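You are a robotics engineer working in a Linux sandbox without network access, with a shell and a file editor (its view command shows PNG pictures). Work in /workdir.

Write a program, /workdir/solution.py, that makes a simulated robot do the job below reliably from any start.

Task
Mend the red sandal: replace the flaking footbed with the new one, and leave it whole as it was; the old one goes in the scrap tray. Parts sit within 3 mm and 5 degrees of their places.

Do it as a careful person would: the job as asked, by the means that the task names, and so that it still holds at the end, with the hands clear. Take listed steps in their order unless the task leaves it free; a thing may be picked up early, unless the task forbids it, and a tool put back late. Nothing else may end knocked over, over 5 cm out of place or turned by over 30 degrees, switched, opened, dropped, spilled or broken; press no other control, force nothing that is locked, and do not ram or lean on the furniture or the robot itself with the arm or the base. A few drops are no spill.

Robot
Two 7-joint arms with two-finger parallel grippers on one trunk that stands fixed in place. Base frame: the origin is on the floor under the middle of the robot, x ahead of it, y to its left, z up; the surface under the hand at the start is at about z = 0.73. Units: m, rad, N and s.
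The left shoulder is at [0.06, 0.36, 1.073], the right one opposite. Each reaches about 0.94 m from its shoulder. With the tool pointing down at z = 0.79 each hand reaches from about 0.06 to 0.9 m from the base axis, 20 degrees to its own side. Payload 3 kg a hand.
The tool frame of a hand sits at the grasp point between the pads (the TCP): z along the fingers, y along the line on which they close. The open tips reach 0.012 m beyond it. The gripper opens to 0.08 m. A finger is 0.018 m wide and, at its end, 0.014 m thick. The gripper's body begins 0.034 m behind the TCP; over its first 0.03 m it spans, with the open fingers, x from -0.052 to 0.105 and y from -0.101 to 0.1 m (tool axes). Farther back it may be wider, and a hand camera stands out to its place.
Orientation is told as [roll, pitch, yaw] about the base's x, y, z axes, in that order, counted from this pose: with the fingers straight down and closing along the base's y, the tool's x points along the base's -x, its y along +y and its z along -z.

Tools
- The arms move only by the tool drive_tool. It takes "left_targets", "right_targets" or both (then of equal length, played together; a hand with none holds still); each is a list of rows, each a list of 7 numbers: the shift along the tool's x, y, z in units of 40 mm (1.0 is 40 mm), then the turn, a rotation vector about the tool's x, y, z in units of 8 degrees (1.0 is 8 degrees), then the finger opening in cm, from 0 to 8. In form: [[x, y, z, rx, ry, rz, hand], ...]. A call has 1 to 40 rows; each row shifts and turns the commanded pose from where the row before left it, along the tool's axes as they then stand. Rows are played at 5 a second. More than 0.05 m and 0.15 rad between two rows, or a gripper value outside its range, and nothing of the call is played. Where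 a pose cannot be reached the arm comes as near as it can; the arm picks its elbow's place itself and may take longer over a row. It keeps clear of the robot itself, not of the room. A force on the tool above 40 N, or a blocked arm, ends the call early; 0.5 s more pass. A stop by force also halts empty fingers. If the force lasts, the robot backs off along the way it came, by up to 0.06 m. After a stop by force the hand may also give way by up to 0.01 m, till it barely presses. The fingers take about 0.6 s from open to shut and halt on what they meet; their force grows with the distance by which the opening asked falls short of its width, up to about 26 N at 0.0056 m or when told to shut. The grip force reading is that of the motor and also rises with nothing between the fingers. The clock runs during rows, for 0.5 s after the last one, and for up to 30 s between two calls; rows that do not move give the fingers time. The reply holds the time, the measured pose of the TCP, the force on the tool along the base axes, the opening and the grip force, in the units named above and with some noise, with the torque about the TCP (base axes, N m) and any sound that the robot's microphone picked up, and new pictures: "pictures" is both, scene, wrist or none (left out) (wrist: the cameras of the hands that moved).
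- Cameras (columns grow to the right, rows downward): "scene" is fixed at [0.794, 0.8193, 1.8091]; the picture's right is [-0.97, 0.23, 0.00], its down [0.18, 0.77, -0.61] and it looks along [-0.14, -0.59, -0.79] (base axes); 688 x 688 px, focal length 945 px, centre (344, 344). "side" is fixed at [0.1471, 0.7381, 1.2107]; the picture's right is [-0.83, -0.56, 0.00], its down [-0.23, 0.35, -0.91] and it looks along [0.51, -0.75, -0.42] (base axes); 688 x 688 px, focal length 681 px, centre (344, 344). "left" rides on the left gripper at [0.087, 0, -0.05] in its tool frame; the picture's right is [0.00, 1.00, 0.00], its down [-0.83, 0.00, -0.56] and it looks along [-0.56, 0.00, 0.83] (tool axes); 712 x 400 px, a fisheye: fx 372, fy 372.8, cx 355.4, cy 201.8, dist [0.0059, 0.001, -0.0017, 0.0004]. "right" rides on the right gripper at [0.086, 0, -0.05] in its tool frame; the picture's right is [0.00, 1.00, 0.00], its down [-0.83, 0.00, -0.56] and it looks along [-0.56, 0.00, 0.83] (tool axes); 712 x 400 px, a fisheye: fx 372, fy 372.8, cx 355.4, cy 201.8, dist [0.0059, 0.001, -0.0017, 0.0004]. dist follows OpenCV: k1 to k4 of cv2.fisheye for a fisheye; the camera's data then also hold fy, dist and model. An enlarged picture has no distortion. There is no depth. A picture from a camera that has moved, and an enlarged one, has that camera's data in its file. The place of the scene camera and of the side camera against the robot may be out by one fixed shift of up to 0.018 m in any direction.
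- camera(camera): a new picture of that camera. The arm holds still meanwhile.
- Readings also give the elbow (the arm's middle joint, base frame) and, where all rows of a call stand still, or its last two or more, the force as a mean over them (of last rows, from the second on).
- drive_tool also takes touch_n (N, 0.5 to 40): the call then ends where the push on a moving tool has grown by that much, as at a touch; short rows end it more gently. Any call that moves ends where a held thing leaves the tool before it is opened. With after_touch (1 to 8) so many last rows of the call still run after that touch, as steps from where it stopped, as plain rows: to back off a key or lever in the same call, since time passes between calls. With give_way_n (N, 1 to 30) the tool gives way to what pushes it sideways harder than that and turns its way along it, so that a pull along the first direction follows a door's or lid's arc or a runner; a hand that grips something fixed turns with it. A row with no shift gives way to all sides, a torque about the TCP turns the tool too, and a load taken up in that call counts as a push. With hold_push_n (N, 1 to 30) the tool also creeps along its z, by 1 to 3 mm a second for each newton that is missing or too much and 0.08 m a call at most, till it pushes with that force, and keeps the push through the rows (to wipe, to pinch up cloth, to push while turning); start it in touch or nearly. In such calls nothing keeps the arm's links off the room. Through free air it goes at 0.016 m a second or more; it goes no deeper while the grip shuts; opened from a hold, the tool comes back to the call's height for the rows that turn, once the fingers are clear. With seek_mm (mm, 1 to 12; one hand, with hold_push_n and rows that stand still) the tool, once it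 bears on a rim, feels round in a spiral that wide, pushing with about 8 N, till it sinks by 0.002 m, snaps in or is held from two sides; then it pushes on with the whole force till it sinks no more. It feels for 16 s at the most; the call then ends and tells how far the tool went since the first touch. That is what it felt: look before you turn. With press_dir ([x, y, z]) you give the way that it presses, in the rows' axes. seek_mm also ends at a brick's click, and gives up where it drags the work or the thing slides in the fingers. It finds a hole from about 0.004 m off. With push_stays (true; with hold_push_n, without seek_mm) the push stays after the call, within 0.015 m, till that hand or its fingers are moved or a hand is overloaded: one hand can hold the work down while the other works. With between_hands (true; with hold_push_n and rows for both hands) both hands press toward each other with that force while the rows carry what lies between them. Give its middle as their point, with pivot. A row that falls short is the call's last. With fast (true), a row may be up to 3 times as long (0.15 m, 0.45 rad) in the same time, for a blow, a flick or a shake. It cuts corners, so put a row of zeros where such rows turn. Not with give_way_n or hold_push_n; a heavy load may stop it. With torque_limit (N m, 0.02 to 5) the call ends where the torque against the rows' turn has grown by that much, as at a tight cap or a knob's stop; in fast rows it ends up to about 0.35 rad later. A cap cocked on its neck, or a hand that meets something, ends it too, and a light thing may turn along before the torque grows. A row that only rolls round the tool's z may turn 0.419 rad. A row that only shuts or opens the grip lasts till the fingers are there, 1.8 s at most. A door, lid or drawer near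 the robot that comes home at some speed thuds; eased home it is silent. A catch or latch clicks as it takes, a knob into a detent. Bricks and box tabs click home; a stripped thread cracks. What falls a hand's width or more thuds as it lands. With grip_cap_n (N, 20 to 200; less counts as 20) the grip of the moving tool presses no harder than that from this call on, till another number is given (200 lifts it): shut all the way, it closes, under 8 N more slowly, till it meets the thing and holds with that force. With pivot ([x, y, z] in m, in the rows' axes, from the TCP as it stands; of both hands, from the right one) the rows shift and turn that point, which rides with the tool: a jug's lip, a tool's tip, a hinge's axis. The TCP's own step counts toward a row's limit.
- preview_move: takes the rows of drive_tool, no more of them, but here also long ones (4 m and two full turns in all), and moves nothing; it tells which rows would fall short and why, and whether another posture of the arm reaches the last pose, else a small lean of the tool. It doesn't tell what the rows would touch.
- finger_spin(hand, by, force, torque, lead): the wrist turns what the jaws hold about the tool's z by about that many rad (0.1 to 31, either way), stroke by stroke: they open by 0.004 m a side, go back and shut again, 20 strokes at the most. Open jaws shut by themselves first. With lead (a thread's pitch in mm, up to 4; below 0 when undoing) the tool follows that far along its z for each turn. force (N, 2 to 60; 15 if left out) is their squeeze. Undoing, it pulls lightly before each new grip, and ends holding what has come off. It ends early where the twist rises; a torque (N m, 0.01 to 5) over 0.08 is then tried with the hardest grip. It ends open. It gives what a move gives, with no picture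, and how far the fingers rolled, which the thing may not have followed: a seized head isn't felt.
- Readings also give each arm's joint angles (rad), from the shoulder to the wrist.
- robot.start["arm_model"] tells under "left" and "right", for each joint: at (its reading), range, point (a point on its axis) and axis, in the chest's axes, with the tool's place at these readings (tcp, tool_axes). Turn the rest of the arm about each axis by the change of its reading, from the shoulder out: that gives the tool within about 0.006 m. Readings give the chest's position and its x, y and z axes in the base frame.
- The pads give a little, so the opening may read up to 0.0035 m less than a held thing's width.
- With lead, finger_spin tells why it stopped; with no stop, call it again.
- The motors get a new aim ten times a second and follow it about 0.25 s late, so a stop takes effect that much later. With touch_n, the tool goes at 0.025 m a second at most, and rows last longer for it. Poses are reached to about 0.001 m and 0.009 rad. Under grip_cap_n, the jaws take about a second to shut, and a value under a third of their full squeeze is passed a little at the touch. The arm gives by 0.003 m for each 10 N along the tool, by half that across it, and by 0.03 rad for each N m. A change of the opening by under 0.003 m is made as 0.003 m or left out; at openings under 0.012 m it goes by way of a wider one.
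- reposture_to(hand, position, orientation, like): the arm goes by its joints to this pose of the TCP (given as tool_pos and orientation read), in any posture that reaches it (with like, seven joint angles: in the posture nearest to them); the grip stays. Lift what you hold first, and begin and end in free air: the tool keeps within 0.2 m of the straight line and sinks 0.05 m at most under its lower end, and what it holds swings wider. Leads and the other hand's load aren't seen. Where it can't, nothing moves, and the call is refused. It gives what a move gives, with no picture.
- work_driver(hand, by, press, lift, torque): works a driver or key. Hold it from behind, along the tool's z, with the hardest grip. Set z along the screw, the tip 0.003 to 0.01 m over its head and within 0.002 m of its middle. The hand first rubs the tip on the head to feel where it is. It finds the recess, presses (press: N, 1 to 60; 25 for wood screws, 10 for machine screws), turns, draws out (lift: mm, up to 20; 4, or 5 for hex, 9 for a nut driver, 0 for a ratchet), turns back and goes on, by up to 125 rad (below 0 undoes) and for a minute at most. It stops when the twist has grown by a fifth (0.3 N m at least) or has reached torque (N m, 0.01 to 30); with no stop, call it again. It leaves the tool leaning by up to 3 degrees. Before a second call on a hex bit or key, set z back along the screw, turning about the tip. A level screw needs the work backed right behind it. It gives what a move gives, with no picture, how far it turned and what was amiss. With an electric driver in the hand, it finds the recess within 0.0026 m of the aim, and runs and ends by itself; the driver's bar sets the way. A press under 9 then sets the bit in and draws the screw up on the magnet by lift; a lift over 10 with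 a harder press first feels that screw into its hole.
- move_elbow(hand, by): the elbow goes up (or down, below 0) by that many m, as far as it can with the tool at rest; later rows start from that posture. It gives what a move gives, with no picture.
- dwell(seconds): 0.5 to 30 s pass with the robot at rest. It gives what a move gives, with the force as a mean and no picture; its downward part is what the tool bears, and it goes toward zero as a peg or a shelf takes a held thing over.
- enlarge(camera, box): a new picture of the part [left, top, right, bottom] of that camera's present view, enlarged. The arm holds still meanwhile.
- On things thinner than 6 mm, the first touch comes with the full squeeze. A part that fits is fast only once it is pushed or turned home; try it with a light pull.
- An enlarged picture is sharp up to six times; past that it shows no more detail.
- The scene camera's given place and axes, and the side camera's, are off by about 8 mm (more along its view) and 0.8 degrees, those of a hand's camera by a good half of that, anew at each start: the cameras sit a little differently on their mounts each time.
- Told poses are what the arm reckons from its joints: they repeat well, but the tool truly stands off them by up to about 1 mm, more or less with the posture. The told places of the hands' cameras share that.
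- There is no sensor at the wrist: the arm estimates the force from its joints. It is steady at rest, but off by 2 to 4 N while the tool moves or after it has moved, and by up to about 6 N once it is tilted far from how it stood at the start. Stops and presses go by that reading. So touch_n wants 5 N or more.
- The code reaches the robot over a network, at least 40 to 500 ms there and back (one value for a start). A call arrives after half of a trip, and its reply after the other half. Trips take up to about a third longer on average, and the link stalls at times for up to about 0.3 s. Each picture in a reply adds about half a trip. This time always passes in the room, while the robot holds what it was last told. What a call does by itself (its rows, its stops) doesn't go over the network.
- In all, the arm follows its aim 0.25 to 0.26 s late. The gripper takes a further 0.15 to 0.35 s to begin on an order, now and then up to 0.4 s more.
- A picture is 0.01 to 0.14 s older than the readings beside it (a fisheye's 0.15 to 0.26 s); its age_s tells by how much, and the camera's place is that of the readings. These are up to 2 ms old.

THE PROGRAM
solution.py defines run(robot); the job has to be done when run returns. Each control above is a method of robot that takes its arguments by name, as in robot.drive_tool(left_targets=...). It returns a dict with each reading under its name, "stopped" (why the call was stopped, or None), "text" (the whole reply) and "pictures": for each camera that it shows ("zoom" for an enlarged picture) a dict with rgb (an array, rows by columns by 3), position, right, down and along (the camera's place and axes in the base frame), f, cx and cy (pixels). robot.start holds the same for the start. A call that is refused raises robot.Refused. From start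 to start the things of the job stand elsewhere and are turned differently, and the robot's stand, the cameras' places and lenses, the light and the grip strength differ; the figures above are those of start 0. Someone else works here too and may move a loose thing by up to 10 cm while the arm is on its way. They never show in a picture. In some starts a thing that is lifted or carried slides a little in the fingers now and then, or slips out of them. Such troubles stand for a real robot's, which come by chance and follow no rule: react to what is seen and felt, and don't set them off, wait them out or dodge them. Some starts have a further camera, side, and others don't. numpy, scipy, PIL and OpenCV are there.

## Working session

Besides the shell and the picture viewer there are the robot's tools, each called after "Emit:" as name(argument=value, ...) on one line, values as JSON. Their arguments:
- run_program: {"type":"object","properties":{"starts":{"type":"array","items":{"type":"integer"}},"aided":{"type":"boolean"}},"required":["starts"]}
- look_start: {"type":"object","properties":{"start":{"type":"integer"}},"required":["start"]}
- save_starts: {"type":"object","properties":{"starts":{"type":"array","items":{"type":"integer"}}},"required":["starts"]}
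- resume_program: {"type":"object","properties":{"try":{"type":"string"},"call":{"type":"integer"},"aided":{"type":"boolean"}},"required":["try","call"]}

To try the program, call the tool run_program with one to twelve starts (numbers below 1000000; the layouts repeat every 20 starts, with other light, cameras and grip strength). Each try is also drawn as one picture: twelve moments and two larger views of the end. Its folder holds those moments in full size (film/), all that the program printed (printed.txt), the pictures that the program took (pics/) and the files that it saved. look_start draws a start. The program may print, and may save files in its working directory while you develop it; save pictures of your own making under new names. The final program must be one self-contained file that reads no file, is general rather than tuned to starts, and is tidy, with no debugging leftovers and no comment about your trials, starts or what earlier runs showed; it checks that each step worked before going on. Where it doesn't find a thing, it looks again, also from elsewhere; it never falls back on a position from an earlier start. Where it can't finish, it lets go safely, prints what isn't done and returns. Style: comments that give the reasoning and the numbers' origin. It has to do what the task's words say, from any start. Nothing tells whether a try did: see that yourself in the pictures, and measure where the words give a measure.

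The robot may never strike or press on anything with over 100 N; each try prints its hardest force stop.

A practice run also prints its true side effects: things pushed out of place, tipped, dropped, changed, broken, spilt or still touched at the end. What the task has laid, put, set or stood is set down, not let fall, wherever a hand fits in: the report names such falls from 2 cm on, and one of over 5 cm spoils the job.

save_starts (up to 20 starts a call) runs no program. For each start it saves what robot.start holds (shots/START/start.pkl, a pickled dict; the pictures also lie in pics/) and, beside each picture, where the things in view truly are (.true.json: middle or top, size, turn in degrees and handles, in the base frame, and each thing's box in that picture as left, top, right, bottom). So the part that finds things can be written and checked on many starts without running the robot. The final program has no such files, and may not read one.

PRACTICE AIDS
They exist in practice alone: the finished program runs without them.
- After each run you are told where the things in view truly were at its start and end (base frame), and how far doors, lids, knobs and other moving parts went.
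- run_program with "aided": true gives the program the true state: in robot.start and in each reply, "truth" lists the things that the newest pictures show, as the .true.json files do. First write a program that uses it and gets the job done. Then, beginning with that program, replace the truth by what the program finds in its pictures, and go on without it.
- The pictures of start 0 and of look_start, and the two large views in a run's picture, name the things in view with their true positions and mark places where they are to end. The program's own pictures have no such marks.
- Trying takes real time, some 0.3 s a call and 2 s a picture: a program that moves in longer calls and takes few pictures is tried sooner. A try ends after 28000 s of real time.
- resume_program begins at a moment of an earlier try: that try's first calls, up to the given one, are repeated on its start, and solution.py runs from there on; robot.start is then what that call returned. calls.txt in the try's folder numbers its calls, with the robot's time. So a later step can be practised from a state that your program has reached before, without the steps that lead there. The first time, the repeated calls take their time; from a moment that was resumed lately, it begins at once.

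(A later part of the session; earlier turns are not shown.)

Emit:
run_program(starts=[33,34,35,36,37,38,39,25,28,30,31,46], aided=true)

```text
start 33: the program ran to its end; ended at 749 s after 438 calls; force stops 0; side effects: none; picture: runs/018_start33/film.png
truly, at the start (base frame, m): red sandal sole middle [0.667, 0.031, 0.747], turned -61.0 degrees; new footbed middle [0.722, 0.29, 0.748], turned 0.0 degrees; heel pad middle [0.623, 0.109, 0.757], turned -61.0 degrees; toe strap middle [0.693, -0.017, 0.775], turned -61.0 degrees; ankle strap middle [0.629, 0.099, 0.786], turned -61.0 degrees; brass cap middle [0.642, -0.046, 0.763], turned -61.0 degrees; brass cap middle [0.744, 0.011, 0.763], turned -61.0 degrees; brass cap middle [0.594, 0.059, 0.763], turned -61.0 degrees; brass cap middle [0.68, 0.107, 0.763], turned -61.0 degrees; flaking footbed middle [0.666, 0.031, 0.751], turned -61.0 degrees; scrap tray top [0.644, -0.256, 0.734], turned -99.0 degrees; scrap tray middle [0.644, -0.256, 0.745], turned -99.0 degrees
truly, at the end (base frame, m): red sandal sole middle [0.665, 0.029, 0.747], turned -60.0 degrees; new footbed middle [0.664, 0.03, 0.751], turned -60.0 degrees; heel pad middle [0.619, 0.108, 0.757], turned -59.0 degrees; toe strap middle [0.693, -0.018, 0.775], turned -61.0 degrees; ankle strap middle [0.625, 0.097, 0.786], turned -60.0 degrees; brass cap middle [0.642, -0.047, 0.763], turned -59.0 degrees; brass cap middle [0.743, 0.011, 0.763], turned -61.0 degrees; brass cap middle [0.592, 0.057, 0.763], turned -61.0 degrees; brass cap middle [0.677, 0.106, 0.763], turned -60.0 degrees; flaking footbed middle [0.645, -0.253, 0.736], turned -10.0 degrees; scrap tray top [0.644, -0.256, 0.734], turned -99.0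 degrees; scrap tray middle [0.644, -0.256, 0.745], turned -99.0 degrees
Done.

start 34: the program crashed; ended at 453 s after 281 calls; force stops 0; side effects: none; picture: runs/018_start34/film.png
truly, at the start (base frame, m): red sandal sole middle [0.728, 0.056, 0.747], turned -141.0 degrees; new footbed middle [0.722, 0.29, 0.748], turned 0.0 degrees; heel pad middle [0.798, 0.113, 0.757], turned -141.0 degrees; toe strap middle [0.685, 0.022, 0.775], turned -141.0 degrees; ankle strap middle [0.788, 0.105, 0.786], turned -141.0 degrees; brass cap middle [0.649, 0.067, 0.763], turned -141.0 degrees; brass cap middle [0.721, -0.023, 0.763], turned -141.0 degrees; brass cap middle [0.744, 0.132, 0.763], turned -141.0 degrees; brass cap middle [0.805, 0.056, 0.763], turned -141.0 degrees; flaking footbed middle [0.728, 0.056, 0.751], turned -141.0 degrees; scrap tray top [0.668, -0.255, 0.734], turned -71.0 degrees; scrap tray middle [0.668, -0.255, 0.745], turned -71.0 degrees
truly, at the end (base frame, m): red sandal sole middle [0.5, 0.002, 0.747], turned -1.0 degrees; new footbed middle [0.501, 0.002, 0.751], turned -1.0 degrees; heel pad middle [0.386, -0.075, 0.737], turned -11.0 degrees; toe strap middle [0.731, -0.001, 0.751], turned -1.0 degrees; ankle strap middle [0.371, 0.135, 0.762], turned -1.0 degrees; brass cap middle [0.506, -0.076, 0.736], turned 0.0 degrees; brass cap middle [0.52, 0.09, 0.736], turned -2.0 degrees; brass cap middle [0.461, -0.09, 0.736], turned -1.0 degrees; brass cap middle [0.475, 0.09, 0.736], turned -1.0 degrees; flaking footbed middle [0.667, -0.255, 0.736], turned 18.0 degrees; scrap tray top [0.668, -0.255, 0.734], turned -71.0 degrees; scrap tray middle [0.668, -0.255, 0.745], turned -71.0 degrees
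Setback: the heel pad has slid too far in the fingers.
Traceback (most recent call last):
  File "solution.py", line 1665, in run
    r = _Robot(robot); _run(r)
                       ~~~~^^^
  File "solution.py", line 1568, in run
    Job(robot).mend()
    ~~~~~~~~~~~~~~~^^
  File "solution.py", line 1561, in mend
    while steps and self.insist(*steps[0][1:]):
                    ~~~~~~~~~~~^^^^^^^^^^^^^^^
  File "solution.py", line 1539, in insist
    self.recover(thing)
    ~~~~~~~~~~~~^^^^^^^
  File "solution.py", line 1639, in g
    try: r = f(self, *a, **kw)
             ~^^^^^^^^^^^^^^^^
  File "solution.py", line 1526, in recover
    self.find(thing)
    ~~~~~~~~~^^^^^^^
  File "solution.py", line 1639, in g
    try: r = f(self, *a, **kw)
             ~^^^^^^^^^^^^^^^^
  File "solution.py", line 1483, in find
    pose, support = self.detect(thing, views, heights, 0.16, loose)
                    ~~~~~~~~~~~^^^^^^^^^^^^^^^^^^^^^^^^^^^^^^^^^^^^
  File "solution.py", line 1653, in _d
    T, sup = _det(self, thing, *a, **kw); _log('  DETECT', thing.name, 'sup %.2f' % sup, np.round(T[:3, 3], 3), _err(_name(thing.mesh), T)); return T, sup
             ~~~~^^^^^^^^^^^^^^^^^^^^^^^
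  File "solution.py", line 1105, in detect
    spots = [pose[:3, 3] for _, pose in candidates(mesh, views, np.eye(4), [0], places, 5)]
                                        ~~~~~~~~~~^^^^^^^^^^^^^^^^^^^^^^^^^^^^^^^^^^^^^^^^
  File "solution.py", line 647, in candidates
    scores[np.ix_(abs(wrap(yaws - yaws[i])) < 25 * DEG, near)] = -np.inf
                           ~~~~~^~~~~~~~~
TypeError: unsupported operand type(s) for -: 'list' and 'int'

start 35: the program ran to its end; ended at 691 s after 429 calls; force stops 0; side effects: none; picture: runs/018_start35/film.png
truly, at the start (base frame, m): red sandal sole middle [0.593, 0.087, 0.747], turned -160.0 degrees; new footbed middle [0.722, 0.29, 0.748], turned 0.0 degrees; heel pad middle [0.678, 0.118, 0.757], turned -160.0 degrees; toe strap middle [0.542, 0.068, 0.775], turned -160.0 degrees; ankle strap middle [0.667, 0.114, 0.786], turned -160.0 degrees; brass cap middle [0.522, 0.122, 0.763], turned -160.0 degrees; brass cap middle [0.562, 0.013, 0.763], turned -160.0 degrees; brass cap middle [0.633, 0.154, 0.763], turned -160.0 degrees; brass cap middle [0.667, 0.062, 0.763], turned -160.0 degrees; flaking footbed middle [0.594, 0.087, 0.751], turned -160.0 degrees; scrap tray top [0.668, -0.281, 0.734], turned -76.0 degrees; scrap tray middle [0.668, -0.281, 0.745], turned -76.0 degrees
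truly, at the end (base frame, m): red sandal sole middle [0.593, 0.087, 0.747], turned -159.0 degrees; new footbed middle [0.593, 0.088, 0.751], turned -159.0 degrees; heel pad middle [0.676, 0.121, 0.757], turned -170.0 degrees; toe strap middle [0.542, 0.068, 0.775], turned -159.0 degrees; ankle strap middle [0.666, 0.116, 0.786], turned -158.0 degrees; brass cap middle [0.521, 0.122, 0.763], turned -158.0 degrees; brass cap middle [0.563, 0.013, 0.763], turned -159.0 degrees; brass cap middle [0.632, 0.155, 0.763], turned -159.0 degrees; brass cap middle [0.667, 0.063, 0.763], turned -158.0 degrees; flaking footbed middle [0.666, -0.281, 0.736], turned 15.0 degrees; scrap tray top [0.668, -0.281, 0.734], turned -76.0 degrees; scrap tray middle [0.668, -0.281, 0.745], turned -76.0 degrees
Done.

start 36: the program ran to its end; ended at 681 s after 429 calls; force stops 0; side effects: none; picture: runs/018_start36/film.png
truly, at the start (base frame, m): red sandal sole middle [0.651, -0.013, 0.747], turned -72.0 degrees; new footbed middle [0.722, 0.24, 0.748], turned 0.0 degrees; heel pad middle [0.623, 0.073, 0.757], turned -72.0 degrees; toe strap middle [0.668, -0.065, 0.775], turned -72.0 degrees; ankle strap middle [0.627, 0.061, 0.786], turned -72.0 degrees; brass cap middle [0.613, -0.083, 0.763], turned -72.0 degrees; brass cap middle [0.723, -0.047, 0.763], turned -72.0 degrees; brass cap middle [0.586, 0.029, 0.763], turned -72.0 degrees; brass cap middle [0.679, 0.06, 0.763], turned -72.0 degrees; flaking footbed middle [0.651, -0.013, 0.751], turned -72.0 degrees; scrap tray top [0.732, -0.336, 0.734], turned -91.0 degrees; scrap tray middle [0.732, -0.336, 0.745], turned -91.0 degrees
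truly, at the end (base frame, m): red sandal sole middle [0.649, -0.013, 0.747], turned -71.0 degrees; new footbed middle [0.649, -0.013, 0.751], turned -71.0 degrees; heel pad middle [0.618, 0.072, 0.757], turned -72.0 degrees; toe strap middle [0.668, -0.065, 0.775], turned -71.0 degrees; ankle strap middle [0.622, 0.06, 0.786], turned -70.0 degrees; brass cap middle [0.613, -0.085, 0.763], turned -70.0 degrees; brass cap middle [0.722, -0.046, 0.763], turned -72.0 degrees; brass cap middle [0.583, 0.027, 0.763], turned -71.0 degrees; brass cap middle [0.675, 0.06, 0.763], turned -71.0 degrees; flaking footbed middle [0.732, -0.335, 0.736], turned -1.0 degrees; scrap tray top [0.732, -0.336, 0.734], turned -91.0 degrees; scrap tray middle [0.732, -0.336, 0.745], turned -91.0 degrees
Done.

start 37: the program ran to its end; ended at 734 s after 467 calls; force stops 0; side effects: none; picture: runs/018_start37/film.png
truly, at the start (base frame, m): red sandal sole middle [0.534, 0.04, 0.747], turned -110.0 degrees; new footbed middle [0.622, 0.29, 0.748], turned 0.0 degrees; heel pad middle [0.564, 0.124, 0.757], turned -110.0 degrees; toe strap middle [0.515, -0.012, 0.775], turned -110.0 degrees; ankle strap middle [0.56, 0.113, 0.786], turned -110.0 degrees; brass cap middle [0.46, 0.008, 0.763], turned -110.0 degrees; brass cap middle [0.569, -0.032, 0.763], turned -110.0 degrees; brass cap middle [0.508, 0.113, 0.763], turned -110.0 degrees; brass cap middle [0.6, 0.08, 0.763], turned -110.0 degrees; flaking footbed middle [0.534, 0.04, 0.751], turned -110.0 degrees; scrap tray top [0.621, -0.309, 0.734], turned -84.0 degrees; scrap tray middle [0.621, -0.309, 0.745], turned -84.0 degrees; leaflet middle [0.886, 0.068, 0.863], turned -87.0 degrees
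truly, at the end (base frame, m): red sandal sole middle [0.531, 0.04, 0.747], turned -108.0 degrees; new footbed middle [0.531, 0.041, 0.751], turned -108.0 degrees; heel pad middle [0.559, 0.127, 0.757], turned -113.0 degrees; toe strap middle [0.514, -0.012, 0.775], turned -109.0 degrees; ankle strap middle [0.555, 0.115, 0.786], turned -108.0 degrees; brass cap middle [0.459, 0.006, 0.763], turned -108.0 degrees; brass cap middle [0.57, -0.03, 0.763], turned -108.0 degrees; brass cap middle [0.504, 0.113, 0.763], turned -108.0 degrees; brass cap middle [0.597, 0.082, 0.763], turned -107.0 degrees; flaking footbed middle [0.62, -0.309, 0.736], turned 6.0 degrees; scrap tray top [0.621, -0.309, 0.734], turned -84.0 degrees; scrap tray middle [0.621, -0.309, 0.745], turned -84.0 degrees
Setback: something is in the way at the ankle strap.
Done.

start 38: the program crashed; ended at 538 s after 282 calls; force stops 0; side effects: none; picture: runs/018_start38/film.png
truly, at the start (base frame, m): red sandal sole middle [0.529, 0.057, 0.747], turned -67.0 degrees; new footbed middle [0.622, 0.34, 0.748], turned 0.0 degrees; heel pad middle [0.493, 0.14, 0.757], turned -67.0 degrees; toe strap middle [0.55, 0.006, 0.775], turned -67.0 degrees; ankle strap middle [0.498, 0.128, 0.786], turned -67.0 degrees; brass cap middle [0.497, -0.017, 0.763], turned -67.0 degrees; brass cap middle [0.604, 0.029, 0.763], turned -67.0 degrees; brass cap middle [0.46, 0.093, 0.763], turned -67.0 degrees; brass cap middle [0.55, 0.131, 0.763], turned -67.0 degrees; flaking footbed middle [0.528, 0.057, 0.751], turned -67.0 degrees; scrap tray top [0.593, -0.258, 0.734], turned -110.0 degrees; scrap tray middle [0.593, -0.258, 0.745], turned -110.0 degrees; leaflet middle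 [0.885, 0.129, 0.863], turned -91.0 degrees
truly, at the end (base frame, m): red sandal sole middle [0.501, 0.002, 0.747], turned -1.0 degrees; new footbed middle [0.501, 0.002, 0.751], turned -1.0 degrees; heel pad middle [0.34, 0.089, 0.737], turned -5.0 degrees; toe strap middle [0.699, 0.0, 0.751], turned -1.0 degrees; ankle strap middle [0.31, -0.03, 0.762], turned -2.0 degrees; brass cap middle [0.596, -0.09, 0.736], turned 89.0 degrees; brass cap middle [0.52, 0.09, 0.736], turned -1.0 degrees; brass cap middle [0.4, -0.076, 0.736], turned -1.0 degrees; brass cap middle [0.4, 0.076, 0.736], turned -1.0 degrees; flaking footbed middle [0.592, -0.257, 0.736], turned -20.0 degrees; scrap tray top [0.593, -0.258, 0.734], turned -110.0 degrees; scrap tray middle [0.593, -0.258, 0.745], turned -110.0 degrees
Setback: the heel pad has slid too far in the fingers.
Traceback (most recent call last):
  File "solution.py", line 1665, in run
    r = _Robot(robot); _run(r)
                       ~~~~^^^
  File "solution.py", line 1568, in run
    Job(robot).mend()
    ~~~~~~~~~~~~~~~^^
  File "solution.py", line 1561, in mend
    while steps and self.insist(*steps[0][1:]):
                    ~~~~~~~~~~~^^^^^^^^^^^^^^^
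  File "solution.py", line 1539, in insist
    self.recover(thing)
    ~~~~~~~~~~~~^^^^^^^
  File "solution.py", line 1639, in g
    try: r = f(self, *a, **kw)
             ~^^^^^^^^^^^^^^^^
  File "solution.py", line 1526, in recover
    self.find(thing)
    ~~~~~~~~~^^^^^^^
  File "solution.py", line 1639, in g
    try: r = f(self, *a, **kw)
             ~^^^^^^^^^^^^^^^^
  File "solution.py", line 1483, in find
    pose, support = self.detect(thing, views, heights, 0.16, loose)
                    ~~~~~~~~~~~^^^^^^^^^^^^^^^^^^^^^^^^^^^^^^^^^^^^
  File "solution.py", line 1653, in _d
    T, sup = _det(self, thing, *a, **kw); _log('  DETECT', thing.name, 'sup %.2f' % sup, np.round(T[:3, 3], 3), _err(_name(thing.mesh), T)); return T, sup
             ~~~~^^^^^^^^^^^^^^^^^^^^^^^
  File "solution.py", line 1105, in detect
    spots = [pose[:3, 3] for _, pose in candidates(mesh, views, np.eye(4), [0], places, 5)]
                                        ~~~~~~~~~~^^^^^^^^^^^^^^^^^^^^^^^^^^^^^^^^^^^^^^^^
  File "solution.py", line 647, in candidates
    scores[np.ix_(abs(wrap(yaws - yaws[i])) < 25 * DEG, near)] = -np.inf
                           ~~~~~^~~~~~~~~
TypeError: unsupported operand type(s) for -: 'list' and 'int'

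start 39: the program ran to its end; ended at 775 s after 431 calls; force stops 0; side effects: none; picture: runs/018_start39/film.png
truly, at the start (base frame, m): red sandal sole middle [0.451, 0.081, 0.747], turned -110.0 degrees; new footbed middle [0.622, 0.34, 0.748], turned 0.0 degrees; heel pad middle [0.482, 0.165, 0.757], turned -110.0 degrees; toe strap middle [0.432, 0.029, 0.775], turned -110.0 degrees; ankle strap middle [0.478, 0.154, 0.786], turned -110.0 degrees; brass cap middle [0.378, 0.049, 0.763], turned -110.0 degrees; brass cap middle [0.487, 0.009, 0.763], turned -110.0 degrees; brass cap middle [0.426, 0.154, 0.763], turned -110.0 degrees; brass cap middle [0.518, 0.12, 0.763], turned -110.0 degrees; flaking footbed middle [0.451, 0.081, 0.751], turned -110.0 degrees; scrap tray top [0.617, -0.256, 0.734], turned -92.0 degrees; scrap tray middle [0.617, -0.256, 0.745], turned -92.0 degrees
truly, at the end (base frame, m): red sandal sole middle [0.451, 0.08, 0.747], turned -109.0 degrees; new footbed middle [0.451, 0.08, 0.751], turned -109.0 degrees; heel pad middle [0.48, 0.164, 0.757], turned -112.0 degrees; toe strap middle [0.433, 0.028, 0.775], turned -110.0 degrees; ankle strap middle [0.477, 0.154, 0.786], turned -109.0 degrees; brass cap middle [0.379, 0.047, 0.763], turned -109.0 degrees; brass cap middle [0.488, 0.009, 0.763], turned -109.0 degrees; brass cap middle [0.425, 0.153, 0.763], turned -109.0 degrees; brass cap middle [0.518, 0.12, 0.763], turned -109.0 degrees; flaking footbed middle [0.615, -0.255, 0.736], turned -2.0 degrees; scrap tray top [0.617, -0.256, 0.734], turned -92.0 degrees; scrap tray middle [0.617, -0.256, 0.745], turned -92.0 degrees; leaflet middle [0.862, 0.083, 0.863], turned -88.0 degrees
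Done.

start 25: the program ran to its end; ended at 772 s after 477 calls; force stops 0; side effects: none; picture: runs/018_start25/film.png
truly, at the start (base frame, m): red sandal sole middle [0.688, -0.039, 0.747], turned -55.0 degrees; new footbed middle [0.822, 0.29, 0.748], turned 0.0 degrees; heel pad middle [0.636, 0.035, 0.757], turned -55.0 degrees; toe strap middle [0.719, -0.084, 0.775], turned -55.0 degrees; ankle strap middle [0.643, 0.025, 0.786], turned -55.0 degrees; brass cap middle [0.671, -0.117, 0.763], turned -55.0 degrees; brass cap middle [0.767, -0.051, 0.763], turned -55.0 degrees; brass cap middle [0.613, -0.017, 0.763], turned -55.0 degrees; brass cap middle [0.694, 0.039, 0.763], turned -55.0 degrees; flaking footbed middle [0.688, -0.039, 0.751], turned -55.0 degrees; scrap tray top [0.813, -0.316, 0.734], turned -97.0 degrees; scrap tray middle [0.813, -0.316, 0.745], turned -97.0 degrees
truly, at the end (base frame, m): red sandal sole middle [0.686, -0.039, 0.747], turned -54.0 degrees; new footbed middle [0.685, -0.038, 0.751], turned -54.0 degrees; heel pad middle [0.632, 0.035, 0.757], turned -54.0 degrees; toe strap middle [0.718, -0.083, 0.775], turned -55.0 degrees; ankle strap middle [0.64, 0.024, 0.786], turned -54.0 degrees; brass cap middle [0.671, -0.117, 0.763], turned -54.0 degrees; brass cap middle [0.765, -0.05, 0.763], turned -55.0 degrees; brass cap middle [0.611, -0.018, 0.763], turned -54.0 degrees; brass cap middle [0.691, 0.039, 0.763], turned -54.0 degrees; flaking footbed middle [0.813, -0.313, 0.736], turned -7.0 degrees; scrap tray top [0.813, -0.316, 0.734], turned -97.0 degrees; scrap tray middle [0.813, -0.316, 0.745], turned -97.0 degrees
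Setback: the ankle strap does not go down on its seat.
Done.

start 28: the program ran to its end; ended at 747 s after 420 calls; force stops 0; side effects: none; picture: runs/018_start28/film.png
truly, at the start (base frame, m): red sandal sole middle [0.443, 0.11, 0.747], turned -47.0 degrees; new footbed middle [0.622, 0.34, 0.748], turned 0.0 degrees; heel pad middle [0.381, 0.175, 0.757], turned -47.0 degrees; toe strap middle [0.481, 0.07, 0.775], turned -47.0 degrees; ankle strap middle [0.39, 0.167, 0.786], turned -47.0 degrees; brass cap middle [0.439, 0.03, 0.763], turned -47.0 degrees; brass cap middle [0.523, 0.11, 0.763], turned -47.0 degrees; brass cap middle [0.366, 0.12, 0.763], turned -47.0 degrees; brass cap middle [0.438, 0.187, 0.763], turned -47.0 degrees; flaking footbed middle [0.443, 0.11, 0.751], turned -47.0 degrees; scrap tray top [0.535, -0.226, 0.734], turned -73.0 degrees; scrap tray middle [0.535, -0.226, 0.745], turned -73.0 degrees; leaflet middle [0.889, 0.199, 0.863], turned -93.0 degrees
truly, at the end (base frame, m): red sandal sole middle [0.443, 0.109, 0.747], turned -46.0 degrees; new footbed middle [0.443, 0.109, 0.751], turned -46.0 degrees; heel pad middle [0.381, 0.174, 0.757], turned -50.0 degrees; toe strap middle [0.481, 0.07, 0.775], turned -46.0 degrees; ankle strap middle [0.389, 0.165, 0.786], turned -46.0 degrees; brass cap middle [0.439, 0.029, 0.763], turned -46.0 degrees; brass cap middle [0.523, 0.109, 0.763], turned -47.0 degrees; brass cap middle [0.366, 0.119, 0.763], turned -47.0 degrees; brass cap middle [0.437, 0.186, 0.763], turned -46.0 degrees; flaking footbed middle [0.536, -0.225, 0.736], turned 17.0 degrees; scrap tray top [0.535, -0.226, 0.734], turned -73.0 degrees; scrap tray middle [0.535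, -0.226, 0.745], turned -73.0 degrees; leaflet middle [0.889, 0.199, 0.863], turned -93.0 degrees
Done.

start 30: the program ran to its end; ended at 750 s after 439 calls; force stops 0; side effects: none; picture: runs/018_start30/film.png
truly, at the start (base frame, m): red sandal sole middle [0.505, 0.047, 0.747], turned -112.0 degrees; new footbed middle [0.622, 0.34, 0.748], turned 0.0 degrees; heel pad middle [0.539, 0.13, 0.757], turned -112.0 degrees; toe strap middle [0.485, -0.004, 0.775], turned -112.0 degrees; ankle strap middle [0.534, 0.119, 0.786], turned -112.0 degrees; brass cap middle [0.431, 0.018, 0.763], turned -112.0 degrees; brass cap middle [0.539, -0.026, 0.763], turned -112.0 degrees; brass cap middle [0.482, 0.121, 0.763], turned -112.0 degrees; brass cap middle [0.573, 0.084, 0.763], turned -112.0 degrees; flaking footbed middle [0.505, 0.047, 0.751], turned -112.0 degrees; scrap tray top [0.618, -0.223, 0.734], turned -95.0 degrees; scrap tray middle [0.618, -0.223, 0.745], turned -95.0 degrees; leaflet middle [0.878, 0.132, 0.863], turned -90.0 degrees
truly, at the end (base frame, m): red sandal sole middle [0.505, 0.048, 0.747], turned -111.0 degrees; new footbed middle [0.505, 0.049, 0.751], turned -111.0 degrees; heel pad middle [0.535, 0.133, 0.757], turned -115.0 degrees; toe strap middle [0.485, -0.003, 0.775], turned -111.0 degrees; ankle strap middle [0.531, 0.121, 0.786], turned -110.0 degrees; brass cap middle [0.431, 0.017, 0.763], turned -111.0 degrees; brass cap middle [0.54, -0.024, 0.763], turned -111.0 degrees; brass cap middle [0.48, 0.121, 0.763], turned -111.0 degrees; brass cap middle [0.572, 0.087, 0.763], turned -110.0 degrees; flaking footbed middle [0.617, -0.222, 0.736], turned -5.0 degrees; scrap tray top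 [0.618, -0.223, 0.734], turned -95.0 degrees; scrap tray middle [0.618, -0.223, 0.745], turned -95.0 degrees; leaflet middle [0.878, 0.132, 0.863], turned -90.0 degrees
Done.

start 31: the program ran to its end; ended at 825 s after 429 calls; force stops 0; side effects: none; picture: runs/018_start31/film.png
truly, at the start (base frame, m): red sandal sole middle [0.474, -0.029, 0.747], turned -140.0 degrees; new footbed middle [0.622, 0.29, 0.748], turned 0.0 degrees; heel pad middle [0.543, 0.029, 0.757], turned -140.0 degrees; toe strap middle [0.432, -0.064, 0.775], turned -140.0 degrees; ankle strap middle [0.534, 0.022, 0.786], turned -140.0 degrees; brass cap middle [0.395, -0.019, 0.763], turned -140.0 degrees; brass cap middle [0.469, -0.108, 0.763], turned -140.0 degrees; brass cap middle [0.489, 0.048, 0.763], turned -140.0 degrees; brass cap middle [0.552, -0.027, 0.763], turned -140.0 degrees; flaking footbed middle [0.474, -0.028, 0.751], turned -140.0 degrees; scrap tray top [0.58, -0.314, 0.734], turned -89.0 degrees; scrap tray middle [0.58, -0.314, 0.745], turned -89.0 degrees; leaflet middle [0.874, 0.085, 0.863], turned -93.0 degrees
truly, at the end (base frame, m): red sandal sole middle [0.472, -0.027, 0.747], turned -137.0 degrees; new footbed middle [0.472, -0.026, 0.751], turned -137.0 degrees; heel pad middle [0.537, 0.036, 0.757], turned -139.0 degrees; toe strap middle [0.432, -0.065, 0.775], turned -137.0 degrees; ankle strap middle [0.529, 0.027, 0.786], turned -136.0 degrees; brass cap middle [0.393, -0.022, 0.763], turned -166.0 degrees; brass cap middle [0.472, -0.107, 0.763], turned -137.0 degrees; brass cap middle [0.483, 0.05, 0.763], turned -117.0 degrees; brass cap middle [0.55, -0.022, 0.763], turned -136.0 degrees; flaking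 footbed middle [0.578, -0.312, 0.736], turned 1.0 degrees; scrap tray top [0.58, -0.314, 0.734], turned -89.0 degrees; scrap tray middle [0.58, -0.314, 0.745], turned -89.0 degrees; leaflet middle [0.874, 0.085, 0.863], turned -93.0 degrees
Done.

start 46: the program crashed; ended at 242 s after 156 calls; force stops 1, the hardest at 40 N; side effects: none; picture: runs/018_start46/film.png
truly, at the start (base frame, m): red sandal sole middle [0.502, 0.025, 0.747], turned -95.0 degrees; new footbed middle [0.622, 0.34, 0.748], turned 0.0 degrees; heel pad middle [0.51, 0.114, 0.757], turned -95.0 degrees; toe strap middle [0.498, -0.03, 0.775], turned -95.0 degrees; ankle strap middle [0.509, 0.102, 0.786], turned -95.0 degrees; brass cap middle [0.44, -0.025, 0.763], turned -95.0 degrees; brass cap middle [0.556, -0.035, 0.763], turned -95.0 degrees; brass cap middle [0.459, 0.089, 0.763], turned -95.0 degrees; brass cap middle [0.556, 0.08, 0.763], turned -95.0 degrees; flaking footbed middle [0.502, 0.025, 0.751], turned -95.0 degrees; scrap tray top [0.613, -0.249, 0.734], turned -101.0 degrees; scrap tray middle [0.613, -0.249, 0.745], turned -101.0 degrees; leaflet middle [0.875, 0.112, 0.863], turned -85.0 degrees
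truly, at the end (base frame, m): red sandal sole middle [0.501, 0.0, 0.747], turned -2.0 degrees; new footbed middle [0.622, 0.34, 0.748], turned 0.0 degrees; heel pad middle [0.411, 0.005, 0.757], turned -6.0 degrees; toe strap middle [0.555, -0.002, 0.775], turned -2.0 degrees; ankle strap middle [0.423, 0.004, 0.786], turned -2.0 degrees; brass cap middle [0.553, -0.06, 0.763], turned -2.0 degrees; brass cap middle [0.55, 0.105, 0.736], turned -2.0 degrees; brass cap middle [0.439, -0.046, 0.764], turned -2.0 degrees; brass cap middle [0.4, 0.076, 0.736], turned -2.0 degrees; flaking footbed middle [0.501, 0.001, 0.751], turned -2.0 degrees; scrap tray top [0.613, -0.249, 0.734], turned -101.0 degrees; scrap tray middle [0.613, -0.249, 0.745], turned -101.0 degrees; leaflet middle [0.875, 0.112, 0.863], turned -85.0 degrees
Setback: the right rear cap did not come up.
Traceback (most recent call last):
  File "solution.py", line 1665, in run
    r = _Robot(robot); _run(r)
                       ~~~~^^^
  File "solution.py", line 1568, in run
    Job(robot).mend()
    ~~~~~~~~~~~~~~~^^
  File "solution.py", line 1561, in mend
    while steps and self.insist(*steps[0][1:]):
                    ~~~~~~~~~~~^^^^^^^^^^^^^^^
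  File "solution.py", line 1539, in insist
    self.recover(thing)
    ~~~~~~~~~~~~^^^^^^^
  File "solution.py", line 1639, in g
    try: r = f(self, *a, **kw)
             ~^^^^^^^^^^^^^^^^
  File "solution.py", line 1526, in recover
    self.find(thing)
    ~~~~~~~~~^^^^^^^
  File "solution.py", line 1639, in g
    try: r = f(self, *a, **kw)
             ~^^^^^^^^^^^^^^^^
  File "solution.py", line 1483, in find
    pose, support = self.detect(thing, views, heights, 0.16, loose)
                    ~~~~~~~~~~~^^^^^^^^^^^^^^^^^^^^^^^^^^^^^^^^^^^^
  File "solution.py", line 1653, in _d
    T, sup = _det(self, thing, *a, **kw); _log('  DETECT', thing.name, 'sup %.2f' % sup, np.round(T[:3, 3], 3), _err(_name(thing.mesh), T)); return T, sup
             ~~~~^^^^^^^^^^^^^^^^^^^^^^^
  File "solution.py", line 1105, in detect
    spots = [pose[:3, 3] for _, pose in candidates(mesh, views, np.eye(4), [0], places, 5)]
                                        ~~~~~~~~~~^^^^^^^^^^^^^^^^^^^^^^^^^^^^^^^^^^^^^^^^
  File "solution.py", line 647, in candidates
    scores[np.ix_(abs(wrap(yaws - yaws[i])) < 25 * DEG, near)] = -np.inf
                           ~~~~~^~~~~~~~~
TypeError: unsupported operand type(s) for -: 'list' and 'int'
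```

```bash
cd /workdir; ls; wc -l src/*; ls runs | tail -30
```

```text
dev
pics
runs
shots
solution.py
src
start0
  214 src/a_geom.py
  115 src/b_parts.py
  315 src/c_view.py
  196 src/d_hand.py
  143 src/e_scene.py
  575 src/f_job.py
 1558 total
013_start21
013_start25
013_start28
014_start21
014_start22
014_start23
014_start24
014_start25
014_start26
014_start27
014_start28
014_start29
014_start30
014_start31
014_start32
015_start30
016_start30
017_start29
018_start25
018_start28
018_start30
018_start31
018_start33
018_start34
018_start35
018_start36
018_start37
018_start38
018_start39
018_start46
```

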